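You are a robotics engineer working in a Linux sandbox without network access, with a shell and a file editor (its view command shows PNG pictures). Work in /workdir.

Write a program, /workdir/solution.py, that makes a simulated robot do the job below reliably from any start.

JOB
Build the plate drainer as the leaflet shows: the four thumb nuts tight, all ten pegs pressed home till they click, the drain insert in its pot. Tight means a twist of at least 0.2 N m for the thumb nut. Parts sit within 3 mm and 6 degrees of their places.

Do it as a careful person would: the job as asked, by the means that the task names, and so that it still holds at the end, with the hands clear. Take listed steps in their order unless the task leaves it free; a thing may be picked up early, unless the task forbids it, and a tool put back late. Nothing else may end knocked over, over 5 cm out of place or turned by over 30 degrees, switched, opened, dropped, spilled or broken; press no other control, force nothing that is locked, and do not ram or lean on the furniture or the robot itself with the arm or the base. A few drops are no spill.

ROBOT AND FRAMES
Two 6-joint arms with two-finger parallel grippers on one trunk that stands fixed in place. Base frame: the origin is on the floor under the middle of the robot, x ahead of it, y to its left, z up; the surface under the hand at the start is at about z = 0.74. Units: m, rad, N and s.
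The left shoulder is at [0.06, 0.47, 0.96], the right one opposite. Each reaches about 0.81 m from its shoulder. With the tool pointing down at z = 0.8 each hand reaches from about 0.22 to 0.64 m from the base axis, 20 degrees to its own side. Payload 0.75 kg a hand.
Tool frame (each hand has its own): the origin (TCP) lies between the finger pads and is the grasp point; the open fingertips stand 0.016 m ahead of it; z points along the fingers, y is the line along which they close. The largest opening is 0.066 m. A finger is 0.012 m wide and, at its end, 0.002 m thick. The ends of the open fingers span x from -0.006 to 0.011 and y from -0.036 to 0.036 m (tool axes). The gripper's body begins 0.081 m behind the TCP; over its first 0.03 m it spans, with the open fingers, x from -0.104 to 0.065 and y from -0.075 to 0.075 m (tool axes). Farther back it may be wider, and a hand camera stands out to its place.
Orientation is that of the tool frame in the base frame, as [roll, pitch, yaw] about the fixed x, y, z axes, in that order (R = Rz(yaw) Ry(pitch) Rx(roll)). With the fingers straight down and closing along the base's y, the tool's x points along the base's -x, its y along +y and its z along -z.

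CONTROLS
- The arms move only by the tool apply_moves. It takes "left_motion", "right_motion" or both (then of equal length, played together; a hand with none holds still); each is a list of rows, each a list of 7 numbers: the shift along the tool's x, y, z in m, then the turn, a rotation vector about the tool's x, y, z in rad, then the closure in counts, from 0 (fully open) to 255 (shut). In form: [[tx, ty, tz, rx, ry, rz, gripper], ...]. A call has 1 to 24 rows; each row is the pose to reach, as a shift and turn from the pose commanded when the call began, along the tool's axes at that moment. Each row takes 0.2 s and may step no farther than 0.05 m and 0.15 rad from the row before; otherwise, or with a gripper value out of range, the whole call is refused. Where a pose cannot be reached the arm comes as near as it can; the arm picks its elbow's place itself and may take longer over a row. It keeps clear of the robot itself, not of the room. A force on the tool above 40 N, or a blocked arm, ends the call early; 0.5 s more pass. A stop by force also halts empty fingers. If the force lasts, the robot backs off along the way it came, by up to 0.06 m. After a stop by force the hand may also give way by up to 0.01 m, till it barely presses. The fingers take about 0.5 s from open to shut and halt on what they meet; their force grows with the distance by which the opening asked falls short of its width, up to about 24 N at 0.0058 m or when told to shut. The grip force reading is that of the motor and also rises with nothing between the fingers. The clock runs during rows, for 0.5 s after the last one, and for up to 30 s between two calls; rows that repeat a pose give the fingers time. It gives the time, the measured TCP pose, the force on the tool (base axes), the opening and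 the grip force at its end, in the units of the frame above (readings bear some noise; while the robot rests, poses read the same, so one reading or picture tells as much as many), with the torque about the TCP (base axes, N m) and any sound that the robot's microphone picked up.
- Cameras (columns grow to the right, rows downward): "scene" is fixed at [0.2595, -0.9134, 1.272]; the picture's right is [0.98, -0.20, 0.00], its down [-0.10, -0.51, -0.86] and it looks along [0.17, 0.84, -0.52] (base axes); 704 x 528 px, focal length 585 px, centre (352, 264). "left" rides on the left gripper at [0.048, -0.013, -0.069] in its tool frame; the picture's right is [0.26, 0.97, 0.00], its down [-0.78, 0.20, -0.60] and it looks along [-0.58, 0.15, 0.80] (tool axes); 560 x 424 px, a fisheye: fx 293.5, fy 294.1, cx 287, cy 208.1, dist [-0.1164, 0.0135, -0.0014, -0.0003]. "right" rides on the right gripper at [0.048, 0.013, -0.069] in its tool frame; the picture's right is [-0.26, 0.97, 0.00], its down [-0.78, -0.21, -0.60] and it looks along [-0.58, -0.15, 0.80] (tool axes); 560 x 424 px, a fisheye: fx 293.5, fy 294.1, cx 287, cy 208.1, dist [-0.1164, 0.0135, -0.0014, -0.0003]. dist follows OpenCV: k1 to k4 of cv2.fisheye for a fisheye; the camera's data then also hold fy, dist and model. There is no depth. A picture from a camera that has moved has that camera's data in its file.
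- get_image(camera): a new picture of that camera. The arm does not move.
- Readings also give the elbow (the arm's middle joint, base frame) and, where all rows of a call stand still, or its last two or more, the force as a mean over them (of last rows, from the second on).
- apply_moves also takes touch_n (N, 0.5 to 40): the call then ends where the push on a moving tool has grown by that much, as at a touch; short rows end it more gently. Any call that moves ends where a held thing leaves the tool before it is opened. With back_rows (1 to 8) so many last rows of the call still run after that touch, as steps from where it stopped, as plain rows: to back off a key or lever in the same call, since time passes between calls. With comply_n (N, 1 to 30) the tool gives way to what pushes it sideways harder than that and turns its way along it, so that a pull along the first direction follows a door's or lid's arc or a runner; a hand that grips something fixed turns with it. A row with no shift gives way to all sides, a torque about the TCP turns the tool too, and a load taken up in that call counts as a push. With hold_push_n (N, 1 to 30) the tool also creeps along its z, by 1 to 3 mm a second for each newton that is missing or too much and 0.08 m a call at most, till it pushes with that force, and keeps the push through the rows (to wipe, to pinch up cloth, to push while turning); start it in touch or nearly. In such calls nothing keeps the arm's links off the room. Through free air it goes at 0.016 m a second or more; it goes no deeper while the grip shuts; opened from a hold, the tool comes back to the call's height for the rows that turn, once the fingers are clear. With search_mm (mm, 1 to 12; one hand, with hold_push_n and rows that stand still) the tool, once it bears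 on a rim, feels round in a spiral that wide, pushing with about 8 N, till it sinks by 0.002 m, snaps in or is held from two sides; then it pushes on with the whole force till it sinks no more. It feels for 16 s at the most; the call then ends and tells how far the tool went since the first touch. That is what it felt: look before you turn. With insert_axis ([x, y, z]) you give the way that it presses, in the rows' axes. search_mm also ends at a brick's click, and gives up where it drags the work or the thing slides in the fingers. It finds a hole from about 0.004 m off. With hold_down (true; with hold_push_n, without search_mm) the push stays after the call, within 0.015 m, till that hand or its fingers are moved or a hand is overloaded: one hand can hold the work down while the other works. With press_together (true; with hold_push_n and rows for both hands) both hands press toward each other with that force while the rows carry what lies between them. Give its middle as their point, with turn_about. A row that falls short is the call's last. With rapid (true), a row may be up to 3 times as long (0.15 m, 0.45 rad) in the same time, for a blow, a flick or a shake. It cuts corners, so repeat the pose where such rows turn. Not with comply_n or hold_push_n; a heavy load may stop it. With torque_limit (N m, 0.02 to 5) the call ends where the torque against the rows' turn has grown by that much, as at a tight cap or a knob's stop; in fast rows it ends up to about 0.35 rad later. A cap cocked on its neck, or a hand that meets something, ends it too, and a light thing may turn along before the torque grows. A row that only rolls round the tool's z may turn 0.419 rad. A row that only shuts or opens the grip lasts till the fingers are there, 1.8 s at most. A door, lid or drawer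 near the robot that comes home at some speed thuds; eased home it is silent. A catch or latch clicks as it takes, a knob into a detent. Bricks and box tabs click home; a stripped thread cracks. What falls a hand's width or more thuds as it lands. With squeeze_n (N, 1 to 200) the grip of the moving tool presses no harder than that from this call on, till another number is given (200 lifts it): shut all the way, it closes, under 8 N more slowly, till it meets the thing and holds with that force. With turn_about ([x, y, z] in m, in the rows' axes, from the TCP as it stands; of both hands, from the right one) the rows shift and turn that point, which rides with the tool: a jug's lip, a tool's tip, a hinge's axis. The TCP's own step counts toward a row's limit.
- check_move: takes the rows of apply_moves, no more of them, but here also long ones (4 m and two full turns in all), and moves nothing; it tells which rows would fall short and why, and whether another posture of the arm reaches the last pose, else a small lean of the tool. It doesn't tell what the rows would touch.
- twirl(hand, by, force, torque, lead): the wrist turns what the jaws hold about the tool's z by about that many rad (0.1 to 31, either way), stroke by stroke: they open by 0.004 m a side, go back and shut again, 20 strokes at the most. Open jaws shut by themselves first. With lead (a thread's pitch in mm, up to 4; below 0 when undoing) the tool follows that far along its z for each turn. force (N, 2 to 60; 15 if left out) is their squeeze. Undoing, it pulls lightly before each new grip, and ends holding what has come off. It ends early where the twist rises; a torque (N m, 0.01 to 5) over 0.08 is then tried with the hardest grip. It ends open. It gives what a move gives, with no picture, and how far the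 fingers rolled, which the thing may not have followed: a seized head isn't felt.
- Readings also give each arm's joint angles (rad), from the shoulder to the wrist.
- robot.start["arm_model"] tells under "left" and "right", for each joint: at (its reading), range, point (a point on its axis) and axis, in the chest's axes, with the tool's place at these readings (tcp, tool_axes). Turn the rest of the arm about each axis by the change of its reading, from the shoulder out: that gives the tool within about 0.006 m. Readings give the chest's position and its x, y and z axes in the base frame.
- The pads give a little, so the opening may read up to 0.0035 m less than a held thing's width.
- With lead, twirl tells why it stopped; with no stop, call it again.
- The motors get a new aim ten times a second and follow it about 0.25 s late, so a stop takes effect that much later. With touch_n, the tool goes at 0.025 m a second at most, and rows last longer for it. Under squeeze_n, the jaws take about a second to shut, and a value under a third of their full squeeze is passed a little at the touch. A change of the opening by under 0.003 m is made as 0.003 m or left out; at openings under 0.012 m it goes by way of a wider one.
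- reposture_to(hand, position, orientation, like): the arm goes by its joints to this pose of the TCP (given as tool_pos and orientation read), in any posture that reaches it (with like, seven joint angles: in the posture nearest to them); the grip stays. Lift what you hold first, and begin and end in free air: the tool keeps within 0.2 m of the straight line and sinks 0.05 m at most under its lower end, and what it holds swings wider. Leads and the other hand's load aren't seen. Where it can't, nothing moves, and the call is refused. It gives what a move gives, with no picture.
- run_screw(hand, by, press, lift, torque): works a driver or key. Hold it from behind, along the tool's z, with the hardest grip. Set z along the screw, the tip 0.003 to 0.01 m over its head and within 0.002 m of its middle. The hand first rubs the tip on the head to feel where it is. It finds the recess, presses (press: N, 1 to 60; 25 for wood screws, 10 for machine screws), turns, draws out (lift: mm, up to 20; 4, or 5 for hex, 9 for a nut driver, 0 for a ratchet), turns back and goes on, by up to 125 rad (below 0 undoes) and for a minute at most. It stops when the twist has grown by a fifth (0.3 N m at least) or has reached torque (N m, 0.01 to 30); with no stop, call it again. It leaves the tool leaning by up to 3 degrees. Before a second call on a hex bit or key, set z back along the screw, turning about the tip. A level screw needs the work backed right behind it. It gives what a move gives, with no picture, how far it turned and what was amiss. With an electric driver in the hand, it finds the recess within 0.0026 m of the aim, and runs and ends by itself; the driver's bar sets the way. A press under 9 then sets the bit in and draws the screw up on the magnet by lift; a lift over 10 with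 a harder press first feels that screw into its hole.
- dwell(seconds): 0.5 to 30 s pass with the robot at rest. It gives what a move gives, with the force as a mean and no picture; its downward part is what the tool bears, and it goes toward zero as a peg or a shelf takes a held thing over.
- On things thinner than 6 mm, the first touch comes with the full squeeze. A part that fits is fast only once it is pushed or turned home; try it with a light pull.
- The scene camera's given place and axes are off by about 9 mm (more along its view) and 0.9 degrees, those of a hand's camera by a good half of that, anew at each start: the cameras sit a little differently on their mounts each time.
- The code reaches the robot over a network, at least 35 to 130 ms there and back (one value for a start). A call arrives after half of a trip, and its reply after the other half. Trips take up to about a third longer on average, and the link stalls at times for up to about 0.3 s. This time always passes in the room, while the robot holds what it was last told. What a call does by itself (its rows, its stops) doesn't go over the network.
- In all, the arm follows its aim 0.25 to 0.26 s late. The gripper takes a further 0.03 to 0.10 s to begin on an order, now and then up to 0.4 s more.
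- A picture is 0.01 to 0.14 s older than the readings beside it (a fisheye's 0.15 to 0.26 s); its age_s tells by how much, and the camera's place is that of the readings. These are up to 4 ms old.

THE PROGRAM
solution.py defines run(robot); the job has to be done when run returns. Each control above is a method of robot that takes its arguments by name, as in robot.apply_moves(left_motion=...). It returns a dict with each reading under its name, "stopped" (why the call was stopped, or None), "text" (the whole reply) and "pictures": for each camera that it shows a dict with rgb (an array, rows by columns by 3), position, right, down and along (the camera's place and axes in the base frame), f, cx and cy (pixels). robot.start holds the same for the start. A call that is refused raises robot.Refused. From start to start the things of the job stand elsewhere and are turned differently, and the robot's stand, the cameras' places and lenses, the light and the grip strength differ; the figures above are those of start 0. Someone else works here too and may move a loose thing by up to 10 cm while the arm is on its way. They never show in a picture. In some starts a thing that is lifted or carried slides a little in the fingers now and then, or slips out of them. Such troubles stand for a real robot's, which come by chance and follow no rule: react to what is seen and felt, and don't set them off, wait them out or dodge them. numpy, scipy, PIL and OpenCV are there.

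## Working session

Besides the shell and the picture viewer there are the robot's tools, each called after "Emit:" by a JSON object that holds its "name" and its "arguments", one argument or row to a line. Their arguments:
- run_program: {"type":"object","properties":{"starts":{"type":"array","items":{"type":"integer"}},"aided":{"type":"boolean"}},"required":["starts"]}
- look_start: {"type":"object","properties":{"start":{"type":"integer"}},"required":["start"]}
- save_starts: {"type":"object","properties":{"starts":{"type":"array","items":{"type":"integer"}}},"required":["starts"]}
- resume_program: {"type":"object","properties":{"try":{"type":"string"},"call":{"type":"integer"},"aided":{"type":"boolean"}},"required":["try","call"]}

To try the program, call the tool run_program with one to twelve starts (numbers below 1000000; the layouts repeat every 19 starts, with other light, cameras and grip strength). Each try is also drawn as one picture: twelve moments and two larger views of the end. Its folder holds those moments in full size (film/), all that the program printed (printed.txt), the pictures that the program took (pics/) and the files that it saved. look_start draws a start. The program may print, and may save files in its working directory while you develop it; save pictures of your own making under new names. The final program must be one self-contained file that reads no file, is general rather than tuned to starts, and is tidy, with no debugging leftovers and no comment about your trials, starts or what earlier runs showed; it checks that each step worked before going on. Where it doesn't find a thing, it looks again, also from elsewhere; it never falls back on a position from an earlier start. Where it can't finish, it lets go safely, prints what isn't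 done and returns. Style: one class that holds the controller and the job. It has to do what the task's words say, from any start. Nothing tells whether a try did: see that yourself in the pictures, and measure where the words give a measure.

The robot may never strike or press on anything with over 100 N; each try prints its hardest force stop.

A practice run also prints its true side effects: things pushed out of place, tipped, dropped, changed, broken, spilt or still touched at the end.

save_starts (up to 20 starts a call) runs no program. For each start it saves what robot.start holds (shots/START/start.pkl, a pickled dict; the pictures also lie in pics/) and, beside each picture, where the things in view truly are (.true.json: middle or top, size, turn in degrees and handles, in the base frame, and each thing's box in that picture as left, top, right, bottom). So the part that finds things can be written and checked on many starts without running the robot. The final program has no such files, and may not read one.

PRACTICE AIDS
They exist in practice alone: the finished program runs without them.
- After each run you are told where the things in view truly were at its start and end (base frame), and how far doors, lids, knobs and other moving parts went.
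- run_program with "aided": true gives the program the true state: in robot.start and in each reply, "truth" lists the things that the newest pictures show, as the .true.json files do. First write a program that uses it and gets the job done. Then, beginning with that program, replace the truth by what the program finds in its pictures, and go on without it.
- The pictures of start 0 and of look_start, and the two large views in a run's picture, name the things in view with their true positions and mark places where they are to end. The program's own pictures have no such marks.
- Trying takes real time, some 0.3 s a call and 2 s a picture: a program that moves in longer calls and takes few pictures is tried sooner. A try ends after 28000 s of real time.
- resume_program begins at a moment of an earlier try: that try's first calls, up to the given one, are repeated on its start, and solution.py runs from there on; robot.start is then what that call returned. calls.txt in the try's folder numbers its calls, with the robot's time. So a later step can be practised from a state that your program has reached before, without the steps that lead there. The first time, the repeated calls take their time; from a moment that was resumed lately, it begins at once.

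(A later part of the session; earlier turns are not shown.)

```bash
cd /workdir; ls; ls dev runs; wc -l dev/*.py
```

```text
dev
pics
runs
shots
solution.py
start0
v
dev:
__pycache__
ba0.pkl
ba0.py
ctl.py
data.py
ex1.py
fit0.pkl
fit0.py
fr.pkl
jl.py
kin.py
lib0.py
lm.py
mark_a.pkl
mark_b.pkl
plot.py
rl.py
sheet.py
truth.py

runs:
002_start0
003_start0
003_start1
003_start2
003_start3
003_start4
003_start5
004_start0
004_start1
004_start13
004_start16
005_start15
005_start6
005_start9
006_start13
007_start13
007_start32
008_start13
009_start13
010_start13
011_start13
012_start13
013_start13
014_start13
015_start13
016_start13
017_start13
018_start19
018_start20
018_start21
018_start22
018_start23
018_start24
018_start25
018_start26
018_start27
018_start28
019_start29
019_start30
019_start31
019_start33
019_start34
019_start35
019_start36
019_start37
   49 dev/ba0.py
   86 dev/ctl.py
   32 dev/data.py
   77 dev/ex1.py
   17 dev/fit0.py
   11 dev/jl.py
   21 dev/kin.py
   60 dev/lib0.py
   35 dev/lm.py
   12 dev/plot.py
    8 dev/rl.py
   20 dev/sheet.py
   10 dev/truth.py
  438 total
```

```bash
cd /workdir; cat dev/lib0.py dev/data.py dev/kin.py dev/ctl.py
```

```text
import numpy as np, pickle, cv2
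from scipy.spatial.transform import Rotation as Rot
def rv(v): return Rot.from_rotvec(v).as_matrix()
def lg(R): return Rot.from_matrix(R).as_rotvec()
def T(R,p):
    M=np.eye(4); M[:3,:3]=R; M[:3,3]=p; return M
def inv(M): return T(M[:3,:3].T,-M[:3,:3].T@M[:3,3])
DOWN=np.diag([-1.,1,-1])
SH={'left':np.array([.06,.47,.96]),'right':np.array([.06,-.47,.96])}
def ori(yaw,tilt=0.,az=None):
    """yaw: heading in which the camera looks; tilt: fingers lean toward az (default yaw)"""
    az=yaw if az is None else az
    return rv(np.array([np.sin(az),-np.cos(az),0])*tilt)@rv([0,0,yaw])@DOWN
def azim(h,p): return np.arctan2(p[1]-SH[h][1],p[0]-SH[h][0])
def need_tilt(h,p,lim=0.585):
    az=azim(h,p)
    for t in np.radians(np.arange(0,70,1.)):
        w=np.array(p)-0.2*ori(az,t)[:,2]
        if np.linalg.norm(w-SH[h])<lim: return t
    return t
class Rob:
    def __init__(s,robot):
        s.r=robot; s.last=robot.start; s.log=[]; s.n=0
        s.cmd={h:s.pose(h) for h in SH}; s.g={h:0 for h in SH}
        s.truth=robot.start.get('truth')
        s.log.append(('start',{k:v for k,v in robot.start.items() if k!='pictures'}))
    def pose(s,h): return T(Rot.from_euler('xyz',s.last[h+'_orientation']).as_matrix(),s.last[h+'_tool_pos'])
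    def call(s,name,**kw):
        r=getattr(s.r,name)(**kw); s.n+=1
        if 'time_s' in r: s.last=r
        if r.get('truth'): s.truth=r['truth']
        s.log.append((name,dict(n=s.n,kw=kw,cmd={h:s.cmd[h].copy() for h in SH},r={k:v for k,v in r.items() if k!='pictures'})))
        return r
    def path(s,h,goals,step=0.045,turn=0.13):
        out=[];a=s.cmd[h]
        for b in goals:
            w=lg(a[:3,:3].T@b[:3,:3]); d=b[:3,3]-a[:3,3]
            n=max(1,int(np.ceil(max(np.linalg.norm(d)/step,np.linalg.norm(w)/turn))))
            out+=[T(a[:3,:3]@rv(w*k/n),a[:3,3]+d*k/n) for k in range(1,n+1)]; a=b
        return out
    def go(s,goals,step=0.045,turn=0.13,hold=0,**kw):
        P={h:s.path(h,g if isinstance(g,list) else [g],step,turn) for h,g in goals.items()}
        n=max(map(len,P.values()))+hold
        for h in P: P[h]+=[P[h][-1]]*(n-len(P[h]))
        for i in range(0,n,24):
            a={}
            for h in P:
                rows=[]
                for M in P[h][i:i+24]:
                    D=inv(s.cmd[h])@M; rows.append([*map(float,D[:3,3]),*map(float,lg(D[:3,:3])),int(s.g[h])])
                a[h+'_motion']=rows; s.cmd[h]=M
            r=s.call('apply_moves',**a,**kw)
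            if r['stopped']:
                print('stopped',r['stopped'])
                for h in P: s.cmd[h]=s.pose(h)
                break
        return r
    def img(s,c): return s.call('get_image',camera=c)['pictures'][c]
    def find(s,name): return [t for t in s.truth if t['name']==name]
    def save(s): pickle.dump(s.log,open('log.pkl','wb'))
import sys,glob,os,json,pickle,numpy as np,cv2
sys.path.insert(0,'/workdir/dev')
from lib0 import *
np.set_printoptions(precision=2,suppress=True,linewidth=200)
def project(c,P):
    x,y,z=P[...,0],P[...,1],P[...,2]; r=np.hypot(x,y)+1e-12
    if 'dist' not in c: return np.stack([c['cx']+c['f']*x/z,c['cy']+c['f']*y/z],-1)
    t=np.arctan2(r,z); k=c['dist']; t2=t*t; d=t*(1+t2*(k[0]+t2*(k[1]+t2*(k[2]+t2*k[3]))))/r
    return np.stack([c['cx']+c['f']*d*x,c['cy']+c['fy']*d*y],-1)
def rays(c,uv):
    uv=np.asarray(uv,float); x=(uv[...,0]-c['cx'])/c['f']; y=(uv[...,1]-c['cy'])/c.get('fy',c['f']); d=np.hypot(x,y)+1e-12
    if 'dist' in c:
        k=c['dist']; t=d.copy()
        for _ in range(12): t2=t*t; t=np.minimum(d/(1+t2*(k[0]+t2*(k[1]+t2*(k[2]+t2*k[3])))),1.6)
    else: t=np.arctan(d)
    return np.stack([np.sin(t)*x/d,np.sin(t)*y/d,np.cos(t)],-1)
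def campose(c):
    R=np.array([c['right'],c['down'],c['along']]).T; u,_,v=np.linalg.svd(R); return T(u@v,c['position'])
def load(run):
    L=pickle.load(open(f'/workdir/runs/{run}/log.pkl','rb'))
    fs=sorted([f for f in glob.glob(f'/workdir/runs/{run}/pics/*.png') if not os.path.basename(f).startswith('000')],key=lambda f:int(os.path.basename(f).split('_')[0]))
    out=[];last=L[0][1];i=0
    for name,e in L[1:]:
        if 'time_s' in e['r']: last=e['r']
        if name=='get_image':
            f=fs[i];i+=1;h=e['kw']['camera'];c=json.load(open(f[:-4]+'.json'))
            d=dict(f=f,h=h,c=c,C=campose(c),n=e['n'],id=int(os.path.basename(f).split('_')[0]),truth=e['r'].get('truth'))
            if h!='scene': d.update(tool=T(Rot.from_euler('xyz',last[h+'_orientation']).as_matrix(),last[h+'_tool_pos']),q=np.delete(last[h+'_joint angles'],2),w=last[h+'_grip_width'],cmd=e['cmd'][h])
            out.append(d)
    return L[0][1],out
def rgb(d): return cv2.imread(d['f'])[...,::-1].copy()
def ap(M,P): return P@M[:3,:3].T+M[:3,3]
from data import *
class Kin:
    def __init__(s,m):
        k=[0,1,3,4,5,6]; s.at=np.array(m['at'])[k]; s.pt=np.array(m['point'])[k]+[0,0,.96]; s.ax=np.array(m['axis'])[k]; s.ax/=np.linalg.norm(s.ax,axis=1)[:,None]
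        u,_,v=np.linalg.svd(np.array(m['tool_axes']).T); s.M=T(u@v,np.array(m['tcp'])+[0,0,.96]); s.rng=np.array(m['range'])[k]
    def fk(s,q):
        A=np.eye(4);ax=[];pt=[]
        for j in range(6):
            ax.append(A[:3,:3]@s.ax[j]); pt.append(ap(A,s.pt[j])); R=rv(s.ax[j]*(q[j]-s.at[j])); A=A@T(R,s.pt[j]-R@s.pt[j])
        M=A@s.M; ax=np.array(ax); pt=np.array(pt)
        return M,np.c_[np.cross(ax,M[:3,3]-pt),ax].T,pt,ax
    def ik(s,G,q):
        q=np.array(q,float)
        for _ in range(30):
            M,J,_,_=s.fk(q); e=np.r_[G[:3,3]-M[:3,3],lg(G[:3,:3]@M[:3,:3].T)]
            if np.abs(e).max()<1e-6: break
            q+=np.linalg.solve(J.T@J+1e-6*np.eye(6),J.T@e)
        return q
    def grav(s,q):
        M,J,pt,ax=s.fk(q); com=[(pt[1]+pt[2])/2,(pt[2]+pt[4])/2,pt[4]*.6+M[:3,3]*.4]; m=[.8,.7,.75]; first=[1,2,5]
        return np.array([sum(mm*9.81*np.dot(ax[j],np.cross(c-pt[j],[0,0,-1])) for c,mm,f in zip(com,m,first) if j<=f) for j in range(6)])
from kin import *
import os
def ex(v): return T(rv(v[3:6]),v[:3])
def tr(*p): return T(np.eye(3),p)
HALF=np.array([2,20,9,3.3,4.5,2.5])*1e-3; MID=np.array([0,25,3.5,0,1,0])*1e-3
FIT=pickle.load(open('/workdir/dev/fit0.pkl','rb'))
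class C:
    def __init__(s,robot,start):
        s.r=robot; s.last=robot.start; s.log=[('start',{k:v for k,v in robot.start.items() if k!='pictures'})]; s.n=0
        am=pickle.load(open(f'/workdir/runs/004_start{start}/log.pkl','rb'))[0][1]['arm_model']
        s.K={h:Kin(am[h]) for h in SH}; s.x={h:FIT[f'004_start{start}',h][0] for h in SH}
        s.cmd={h:s.read(h) for h in SH}; s.g={h:0 for h in SH}; s.truth=robot.start.get('truth') or []
        s.dir={h:np.zeros(6) for h in SH}; s.bias={h:np.zeros(6) for h in SH}; s.aim={h:s.pose(h) for h in SH}; s.known={}
    def q(s,h): return np.delete(s.last[h+'_joint angles'],2)
    def read(s,h): return T(Rot.from_euler('xyz',s.last[h+'_orientation']).as_matrix(),s.last[h+'_tool_pos'])
    def qx(s,h): return s.K[h].ik(s.read(h),s.q(h))
    def P(s,h): S=tr(*SH[h]); return S@ex(s.x[h][12:18])@inv(S)
    def dq(s,h): return s.x[h][6:12]+np.r_[0,0,0,0,0,s.x[h][5]*(-1 if h=="left" else 1)]
    def pose(s,h): return s.P(h)@s.K[h].fk(s.qx(h)+s.dq(h))[0]
    def ik(s,h,G,q): return s.K[h].ik(inv(s.P(h))@G,q+s.dq(h))-s.dq(h)
    def call(s,name,**kw):
        r=getattr(s.r,name)(**kw); s.n+=1
        if 'time_s' in r: s.last=r
        if r.get('truth'): s.truth=r['truth']
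        s.log.append((name,dict(n=s.n,kw=kw,cmd={h:s.cmd[h].copy() for h in SH},r={k:v for k,v in r.items() if k!='pictures'})))
        return r
    def path(s,a,goals,step,turn):
        out=[]
        for b in goals:
            w=lg(a[:3,:3].T@b[:3,:3]); d=b[:3,3]-a[:3,3]
            n=max(1,int(np.ceil(max(np.linalg.norm(d)/step,np.linalg.norm(w)/turn))))
            out+=[T(a[:3,:3]@rv(w*k/n),a[:3,3]+d*k/n) for k in range(1,n+1)]; a=b
        return out
    def send(s,h,P,**kw):
        Q=[];a=s.cmd[h]
        Q=s.path(a,P,.049,.148)
        for i in range(0,len(Q),24):
            c0=s.cmd[h]; rows=[[*map(float,D[:3,3]),*map(float,lg(D[:3,:3])),int(s.g[h])] for D in (inv(c0)@M for M in Q[i:i+24])]
            s.cmd[h]=Q[i:i+24][-1]; r=s.call('apply_moves',**{h+'_motion':rows},**kw)
            if r['stopped'] or 'short' in r['text']: print('  !',extra(r)); s.cmd[h]=s.read(h); break
        return r
    def go(s,h,goals,step=.04,turn=.12,hold=0,**kw):
        goals=goals if isinstance(goals,list) else [goals]; q=s.qx(h); P=[]; q0=q.copy(); d=s.dir[h]; ref=q.copy()
        for G in s.path(s.pose(h),goals,step,turn):
            q=s.ik(h,G,q); m=np.abs(q-ref)>[.001,.0015,.003,.003,.003,.003]; d=np.where(m,np.sign(q-ref),d); ref=np.where(m,q,ref)
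            P.append(s.K[h].fk(q-(MID-HALF*d+s.bias[h]))[0])
        r=s.send(h,P+[P[-1]]*hold,**kw); s.dir[h]=d; s.aim[h]=goals[-1]
        if not r['stopped'] and not kw:
            q1=s.qx(h); lag=q1-s.K[h].ik(s.cmd[h],q1); s.bias[h]+=.5*(np.abs(q1-q0)>.004)*(np.clip(lag-(MID-HALF*d),-.02,.02)-s.bias[h])
        return r
    def settle(s,h,G,tol=.001,n=3):
        for i in range(n):
            s.go(h,G,hold=1); e=s.pose(h)[:3,3]-G[:3,3]
            if np.linalg.norm(e)<tol: break
        return e*1e3,i+1
    def grip(s,h,g,**kw): s.g[h]=g; return s.send(h,[s.cmd[h]],**kw)
    def img(s,c):
        p=s.call('get_image',camera=c)['pictures'][c]
    def near(s,name,p):
        L=[t for t in s.truth if t['name']==name]; return min(L,key=lambda t:np.linalg.norm(np.array(t['centre'])[:2]-np.array(p)[:2])) if L else None
    def save(s): pickle.dump(s.log,open('log.pkl','wb'))
    def mark(s,tag):
        pickle.dump((s.cmd,s.g,s.dir,s.bias,s.known,s.last),open(f'/workdir/dev/mark_{tag}.pkl','wb')); print('mark',tag,'call',s.n)
    def back(s,tag): s.cmd,s.g,s.dir,s.bias,s.known,s.last=pickle.load(open(f'/workdir/dev/mark_{tag}.pkl','rb'))
def extra(r):
    skip=('left_','right_','chest','time_s','truth','left joints','right joints')
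    return ' | '.join(l for l in r['text'].split('\n') if not l.startswith(skip))[:500]
def axes(t):
    a=np.radians(t['yaw']); u=np.array([np.cos(a),np.sin(a),0]); return np.array(t['centre']),u,np.array([-u[1],u[0],0])
def up(M,dz): return tr(0,0,dz)@M
def Ry(a): return T(rv([0,a,0]),[0,0,0])
def Rz(a): return T(rv([0,0,a]),[0,0,0])
def repost(s,h,G):
    M=s.K[h].fk(s.ik(h,G,s.qx(h))-MID)[0]
    r=s.call('reposture_to',hand=h,position=[float(x) for x in M[:3,3]],orientation=[float(x) for x in Rot.from_matrix(M[:3,:3]).as_euler('xyz')]); s.cmd[h]=M; s.log[-1][1]['cmd'][h]=M; s.bias[h]*=0; return r
C.repost=repost
def resume(s,run,n):
    L=pickle.load(open(f'/workdir/runs/{run}/log.pkl','rb'))[1:]; n0=L[0][1]['n']
    for name,e in L:
        if e['n']>n: break
        s.cmd={h:e['cmd'][h].copy() for h in SH}
        if 'time_s' in e['r']: s.last=e['r']
        for h in SH:
            if h+'_motion' in e['kw']: s.g[h]=e['kw'][h+'_motion'][-1][6]
    s.n=n
C.resume=resume
```

```bash
cd /workdir; cat dev/ex1.py dev/lm.py dev/sheet.py dev/truth.py dev/fit0.py solution.py; ls shots | head -30; ls start0/pics
```

```text
from ctl import *
from truth import truth
TR=truth(13); f=lambda n:[t for t in TR if t['name']==n]
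c,u,v=axes(f('drainer base')[0]); ang=lambda d:np.arctan2(d[1],d[0])
def fz(b,h): return b.last[h+'_wrist_force'][2]
def pick(b,h,t,pyaw,tilt=0,dz=.008,g=50,lift=.08):
    p=np.array(t['centre']); G=T(ori(pyaw,tilt),p); G[:3,3]-=G[:3,2]*dz
    b.g[h]=g; b.go(h,[up(G,.12),G@tr(0,0,-.05)],hold=1); b.img(h); b.settle(h,G@tr(0,0,-.025),tol=.002); b.go(h,G,step=.01,hold=1); print('at',(b.pose(h)[:3,3]-G[:3,3])*1e3,end=' ')
    r=b.grip(h,255); b.go(h,up(G,lift),hold=1); b.img(h)
    t=b.near(t['name'],p); print('held',r[h+'_grip_width'],t['centre'],t['yaw'],t['tilt'],b.pose(h)[:3,3]*1e3); return t
def spiral(b,h,r0,r1,n=12):
    c0=b.cmd[h]; P=[]
    for i in range(1,n+1):
        r=r0+(r1-r0)*i/n; w=i*2*np.pi/5.6; P.append(c0@tr(0,0,-.2)@T(rv([r*np.cos(w)/.2,r*np.sin(w)/.2,0]),[0,0,0])@tr(0,0,.2))
    return b.send(h,P+[c0])
def bar(b,h,t,s,w,gyaw,tilt,half,zend):
    name=t['name']
    goal=c+s*u+w*v; G=T(ori(gyaw,tilt),[goal[0],goal[1],.789+half+.03]); G[:3,3]-=G[:3,2]*.01; b.go(h,[up(G,.03),G],hold=1); b.img(h)
    for k in range(7):
        b.go(h,up(G,-.015),hold=1); b.img(h); t=b.near(name,goal); cc,uu,vv=axes(b.near('drainer base',goal)); goal=cc+s*uu+w*vv
        A=T(rv([0,0,(-.008,.008,0,-.016,.016,0,0)[k]*(half>.0085)])@ori(gyaw,tilt),b.pose(h)[:3,3]-np.array(t['centre'])+[goal[0],goal[1],.789+half]); G=up(A,.03)
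        b.go(h,[up(A,.005),up(A,-.003)],step=.004,hold=1); e=lambda:(b.pose(h)[:3,3]-A[:3,3])*1e3; print(' peck',e(),fz(b,h),end='')
        for r0,r1 in((.002,.005),(.005,.008)):
            if e()[2]<-2: break
            spiral(b,h,r0,r1); print(' spiral',e(),fz(b,h),end='')
        b.send(h,[up(b.cmd[h],-.004)]*2); print(' then',e(),fz(b,h))
        if e()[2]<-4: break
        b.go(h,G)
    A[:2,3]=b.pose(h)[:2,3]; b.go(h,up(A,zend-half-.789-.002),step=.005,hold=1); b.img(h); t=b.near(name,goal); print('placed',e(),b.last[h+'_wrist_force'],t['centre'],t['yaw'],t['tilt'],goal*1e3)
    b.grip(h,90); b.go(h,b.pose(h)@tr(0,0,-.09),hold=1); b.img(h); t=b.near(name,goal); print('left',t['centre'],t['yaw'],t['tilt'])
def nut(b,h,t,s,w,yaw=0,twirl=True):
    name='thumb nut'; t=pick(b,h,t,yaw,dz=.011,g=50,lift=.09)
    goal=c+s*u+w*v; G=T(ori(yaw),[goal[0],goal[1],.789+.007+.011+.03]); b.go(h,[up(b.pose(h),.05),up(G,.06),G],hold=1); b.img(h)
    b.go(h,up(G,-.02),hold=1); b.img(h); t=b.near(name,goal); cc,uu,vv=axes(b.near('drainer base',goal)); goal=cc+s*uu+w*vv
    A=T(G[:3,:3],b.pose(h)[:3,3]-np.array(t['centre'])+[goal[0],goal[1],.789+.007]); e=lambda:(b.pose(h)[:3,3]-A[:3,3])*1e3
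    r=b.go(h,[up(A,.004),up(A,-.003)],step=.004,hold=1); print(' peck',e(),fz(b,h),extra(r))
    for r0,r1 in((.002,.005),(.005,.008)):
        r=spiral(b,h,r0,r1); print(' spiral',e(),fz(b,h),extra(r)); b.img(h); t=b.near(name,goal); print('  ',t['centre'],t['yaw'],t['tilt'],goal*1e3)
    for k in range(2):
        t0=b.last['time_s']; r=b.call('twirl',hand=h,by=25.,force=15,torque=.3,lead=.8); print(' twirl',r['time_s']-t0,e(),extra(r)); b.img(h); t=b.near(name,goal); print('  ',t['centre'],t['yaw'],t['tilt'],b.last[h+'_joint angles'],b.last[h+'_grip_width'],b.last[h+'_wrist_force'])
    b.g[h]=110; b.cmd[h]=b.read(h); b.go(h,up(b.pose(h),.06)); b.repost(h,b.pose(h)); b.img(h); t=b.near(name,goal); print('left',t['centre'],t['yaw'],t['tilt'])
def roll(b,h,a,dz=0,step=.41,**kw):
    n=int(np.ceil(abs(a)/step)); rows=[[0,0,0,0,0,0,0]]*0
    rows=[[0,0,float(dz*k/n),0,0,float(a*k/n),int(b.g[h])] for k in range(1,n+1)]
    b.cmd[h]=b.cmd[h]@tr(0,0,dz)@Rz(a); r=b.call('apply_moves',**{h+'_motion':rows},**kw)
    if r['stopped'] or 'short' in r['text']: print('  !',extra(r))
    return r
def nut2(b,h,t,s,w):
    name='thumb nut'; t=pick(b,h,t,0,dz=.010,g=50,lift=.09); yaw=0
    cc,uu,vv=axes(b.near('drainer base',c)); goal=cc+s*uu+w*vv; G=T(ori(yaw),[goal[0],goal[1],.789+.007+.011+.03]); b.go(h,[up(b.pose(h),.05),up(G,.06),G],hold=1)
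    sg=1 if h=='right' else -1; a=-2.85-sg*b.q(h)[5]; roll(b,h,a); G=G@Rz(a); b.img(h)
    b.go(h,up(G,-.02),hold=1); b.img(h); t=b.near(name,goal); cc,uu,vv=axes(b.near('drainer base',goal)); goal=cc+s*uu+w*vv
    A=T(G[:3,:3],b.pose(h)[:3,3]-np.array(t['centre'])+[goal[0],goal[1],.789+.007]); e=lambda:(b.pose(h)[:3,3]-A[:3,3])*1e3
    def show(tag,r):
        b.img(h); t=b.near(name,goal); B=b.near('drainer base',goal); print(tag,b.n,r['time_s'],e(),'F',r[h+'_wrist_force'],'Tz',r[h+'_ft_torque'][2],'w',r[h+'_grip_width'],t['centre'],t['yaw'],t['tilt'],B['centre'][:2],B['yaw'],extra(r))
    r=b.go(h,[up(A,.004),up(A,-.004)],step=.004,hold=1); show('peck',r)
    for k in range(12):
        r=roll(b,h,5.6,.0007,torque_limit=.15); show('turn',r)
        if r['stopped']: print(r['text']); break
        b.grip(h,110); roll(b,h,-5.6); r=b.grip(h,255)
def peg(b,h,t,k,w,tilt,yaw,dz=.030,off=(0,0)):
    name='plate peg'; p=np.array(t['centre']); G=T(ori(0,tilt),p+[0,0,dz]); b.g[h]=150
    b.go(h,[up(G,.1),up(G,.045)],hold=1); b.img(h); b.settle(h,up(G,.035),tol=.0015); b.go(h,G,step=.01,hold=1); print('at',(b.pose(h)[:3,3]-G[:3,3])*1e3)
    r=b.grip(h,255); b.img(h); r=b.go(h,up(G,.03),step=.006,hold=1); print('pull',r[h+'_grip_width'],r[h+'_wrist_force'],extra(r)); b.go(h,up(G,.12),hold=1); b.img(h); t=b.near(name,p); print('held',t['centre'],t['tilt'],b.pose(h)[:3,3]*1e3)
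    R=min(RL,key=lambda t:t['centre'][0]*-np.sign(w)); cc,uu,vv=axes(R); goal=cc+uu*.032*k+[0,0,.009-.0017*k]
    G=T(ori(yaw,tilt),goal+[0,0,.0425+dz+.02]); b.go(h,[up(G,.06),G],hold=1); b.img(h); t=b.near(name,goal)
    A=T(G[:3,:3],b.pose(h)[:3,3]-np.array(t['centre'])+goal+[*off,.0425]); e=lambda:(b.pose(h)[:3,3]-A[:3,3])*1e3
    def show(tag,r):
        b.img(h); t=b.near(name,goal); print(tag,b.n,e(),'F',r[h+'_wrist_force'],(np.array(t['centre'])-goal-[0,0,.0425])*1e3,t['tilt'],extra(r))
    show('over',b.go(h,up(A,.005),step=.005,hold=1)); show('peck',b.go(h,up(A,-.003),step=.004,hold=1))
    if e()[2]>-2: show('spiral',spiral(b,h,.002,.006))
    A[:2,3]=b.pose(h)[:2,3]; show('down',b.go(h,up(A,-.009),step=.004,hold=1))
    for i in range(6):
        r=b.send(h,[up(b.cmd[h],-.004)]*2); show('press',r)
        if 'lick' in r['text'] or fz(b,h)>33: print([(k,v) for k,v in r.items() if 'lick' in str(v) and k!='text']); break
    b.go(h,b.pose(h)); b.grip(h,150); b.go(h,up(b.pose(h),.05),hold=1); show('left',b.last)
RL=[{'centre':[.508,.024,.777],'yaw':-93},{'centre':[.418,.029,.777],'yaw':-93}]
from data import *
from scipy.optimize import least_squares
from scipy.spatial import cKDTree
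def holes(im):
    R=im[...,0].astype(np.float32); bg=cv2.medianBlur(im,31).astype(np.float32)
    wood=(bg[...,0]>1.45*bg[...,2])&(bg[...,0]>40)
    m=((R<0.6*bg[...,0])&wood).astype(np.uint8)
    n,l,s,c=cv2.connectedComponentsWithStats(m)
    return np.array([c[i] for i in range(1,n) if 5<s[i,4]<900 and s[i,4]>0.6*s[i,2]*s[i,3] and max(s[i,2],s[i,3])<2.2*min(s[i,2],s[i,3])]).reshape(-1,2)
def greens(im):
    f=im.astype(np.float32); m=((f[...,1]>1.08*f[...,0]+3)&(f[...,1]>1.03*f[...,2])).astype(np.uint8)
    cs,_=cv2.findContours(m,cv2.RETR_EXTERNAL,cv2.CHAIN_APPROX_NONE); o=[]
    for c in cs:
        M=cv2.moments(c)
        if 15<M['m00']<3000 and M['m00']>0.9*cv2.contourArea(cv2.convexHull(c)): o.append((M['m10']/M['m00'],M['m01']/M['m00']))
    return np.array(o).reshape(-1,2)
def marks(tr):
    H=[];G=[]
    for t in tr:
        c=np.array(t['centre']);a=np.radians(t['yaw']);u=np.array([np.cos(a),np.sin(a),0])
        if t['name']=='peg rail' and t['tilt']==0: H+=[c+u*s+[0,0,.009] for s in (-.105,-.07,-.035,0,.035,.07,.105)]
        if t['name']=='short bearer' and t['tilt']==0: H+=[c+u*s+[0,0,.008] for s in (-.05,.05)]
        if t['name']=='thumb nut': G.append(c)
        if t['name']=='plate peg': G+=[c+[0,0,.034],c+[.05,0,.034]]
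    return np.array(H),np.array(G)
if __name__=='__main__':
    from sheet import sheet
    st,D=load('004_start0'); H,G=marks(st['truth']); o=[]
    for d in D:
        if d['id'] in (3,6,37,45,87,108):
            im=rgb(d); a,b=holes(im),greens(im); Ci=inv(d['C'])
            for p in np.r_[a,b]: cv2.drawMarker(im,tuple(np.round(p).astype(int)),(255,255,0),cv2.MARKER_CROSS,5)
            for p in project(d['c'],ap(Ci,np.r_[H,G])): cv2.circle(im,tuple(np.round(p).astype(int)),2,(0,255,255),-1)
            o.append(im)
    sheet(o)
import sys,glob,os
from PIL import Image, ImageDraw
def sheet(files,out='/workdir/v/s.png',cols=3,scale=1.,crop=None,gamma=None):
    ims=[]
    for f in files:
        im=Image.open(f).convert('RGB') if isinstance(f,str) else Image.fromarray(f)
        if crop: im=im.crop(crop)
        if gamma: im=im.point(lambda v:255*(v/255)**gamma)
        im=im.resize((int(im.width*scale),int(im.height*scale)),Image.BICUBIC if scale>1 else Image.LANCZOS)
        if isinstance(f,str): ImageDraw.Draw(im).text((3,3),os.path.basename(f)[:-4],fill='yellow',font_size=14)
        ims.append(im)
    w=max(i.width for i in ims);h=max(i.height for i in ims)
    W=Image.new('RGB',(w*cols,h*((len(ims)+cols-1)//cols)))
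    for i,im in enumerate(ims): W.paste(im,(i%cols*w,i//cols*h))
    W.save(out)
if __name__=='__main__':
    import argparse; a=argparse.ArgumentParser(); a.add_argument('run'); a.add_argument('n',nargs='*',type=int); a.add_argument('-c',type=int,default=3); a.add_argument('-s',type=float,default=1); a.add_argument('-o',default='s'); a.add_argument('--crop',type=lambda s:tuple(map(int,s.split(',')))); a.add_argument('-g',type=float)
    a=a.parse_args(); fs=sorted(glob.glob(f'/workdir/runs/{a.run}/pics/*.png'),key=lambda f:int(os.path.basename(f).split('_')[0]))
    if a.n: fs=[f for f in fs if int(os.path.basename(f).split('_')[0]) in a.n]
    sheet(fs,f'/workdir/v/{a.o}.png',a.c,a.s,a.crop,a.g)
import json,glob,numpy as np
def truth(s):
    seen={}
    for f in sorted(glob.glob(f'/workdir/shots/{s%19}/pics/*.true.json')):
        for t in json.load(open(f))['things']: seen[t['name'],tuple(t['centre'])]=t
    return list(seen.values())
if __name__=='__main__':
    for s in range(19):
        tr=truth(s); f=lambda n:' '.join('(%d,%d,%d%s)'%(t['centre'][0]*1e3,t['centre'][1]*1e3,t['yaw'],' T%d'%t['tilt'] if t['tilt'] else '') for t in tr if t['name']==n)
        print(s,'B',f('drainer base'),'b',f('short bearer'),'r',f('peg rail'),'\n    n',f('thumb nut'),'P',f('cutlery pot'),'I',f('drain insert'),'peg',f('plate peg').split()[0])
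from kin import *
from scipy.optimize import least_squares
def ex(v): return T(rv(v[3:6]),v[:3])
O=pickle.load(open('/workdir/dev/ba0.pkl','rb')); out={}
for (run,h),(st,D) in O.items():
    K=Kin(st['arm_model'][h]); mount=inv(D[0]['tool'])@D[0]['C']; S=T(np.eye(3),SH[h])
    def model(x,q): return S@ex(x[12:18])@inv(S)@K.fk(q+x[6:12])[0]@ex(x[:6])
    sig=np.r_[[.01]*3,[.1]*3,[.02]*6,[.003]*3,[.005]*3]
    def res(x):
        r=[]
        for d in D:
            M=model(x,d['q'])@mount; E=inv(M)@d['Ct']; r+=list(E[:3,3]/.0005)+list(lg(E[:3,:3])/.003)
        return np.r_[r,x/sig]
    s=least_squares(res,np.zeros(18),x_scale=.01,loss='soft_l1'); x=s.x
    print(run,h,len(D),'tw',x[:3]*1e3,np.degrees(x[3:6]),'dq',np.degrees(x[6:12]),'sh',x[12:15]*1e3,np.degrees(x[15:]),'rms %.2f'%np.sqrt(np.mean(s.fun[:-18]**2)),'roll range',np.ptp([d['q'][5] for d in D]).round(2))
    out[run,h]=(x,mount)
pickle.dump(out,open('/workdir/dev/fit0.pkl','wb'))
import sys; sys.path.insert(0,'/workdir/dev')
from lib0 import *
S=[(.27,.15,1.03,0,0),(.40,.15,1.0,0,0),(.50,.15,.92,-20,15),(.42,.15,.90,-75,25),(.42,.19,.93,-140,10),(.42,.36,.97,-70,10),(.28,.40,1.03,0,0),(.42,.42,1.02,0,0),(.56,.40,1.0,0,10),(.56,.30,.98,60,0),(.47,.15,.93,80,-15),(.47,.17,.93,130,-28),(.36,.30,.93,20,0)]
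def run(robot):
    b=Rob(robot)
    def P(h,s): m=1 if h=='left' else -1; return T(ori(np.radians(s[3])*m,np.radians(s[4])),[s[0],s[1]*m,s[2]])
    for h in ('right','left'):
        G=P(h,S[0]); b.call('reposture_to',hand=h,position=[float(x) for x in G[:3,3]],orientation=[float(x) for x in Rot.from_matrix(G[:3,:3]).as_euler('xyz')]); b.cmd[h]=G
    for s in S:
        r=b.go({h:P(h,s) for h in SH},turn=.145,hold=1)
        if 'short' in r['text'] or 'clear' in r['text']: print(s,r['text'][-200:])
        for h in SH: b.img(h)
    for g in (150,255):
        b.g={h:g for h in SH}; b.go({h:b.cmd[h] for h in SH},hold=1)
        for h in SH: b.img(h)
    b.save()
0
1
10
11
12
13
14
15
16
17
18
2
3
4
5
6
7
8
9
000_left.json
000_left.png
000_right.json
000_right.png
000_scene.json
000_scene.png
```

```bash
cd /workdir; python3 dev/sheet.py 018_start19 -c 5 -s 0.7; ls runs/018_start19/pics | head -80 | tr '\n' ' '
```

```text
000_left.json 000_left.png 000_right.json 000_right.png 000_scene.json 000_scene.png 004_left.json 004_left.png 005_right.json 005_right.png 008_left.json 008_left.png 009_right.json 009_right.png 011_left.json 011_left.png 012_right.json 012_right.png 014_left.json 014_left.png 015_right.json 015_right.png 018_left.json 018_left.png 019_right.json 019_right.png 021_left.json 021_left.png 022_right.json 022_right.png 025_left.json 025_left.png 026_right.json 026_right.png 028_left.json 028_left.png 029_right.json 029_right.png 031_left.json 031_left.png 032_right.json 032_right.png 035_left.json 035_left.png 036_right.json 036_right.png 038_left.json 038_left.png 039_right.json 039_right.png 041_left.json 041_left.png 042_right.json 042_right.png 045_left.json 045_left.png 046_right.json 046_right.png 048_left.json 048_left.png 049_right.json 049_right.png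 051_left.json 051_left.png 052_right.json 052_right.png 
```

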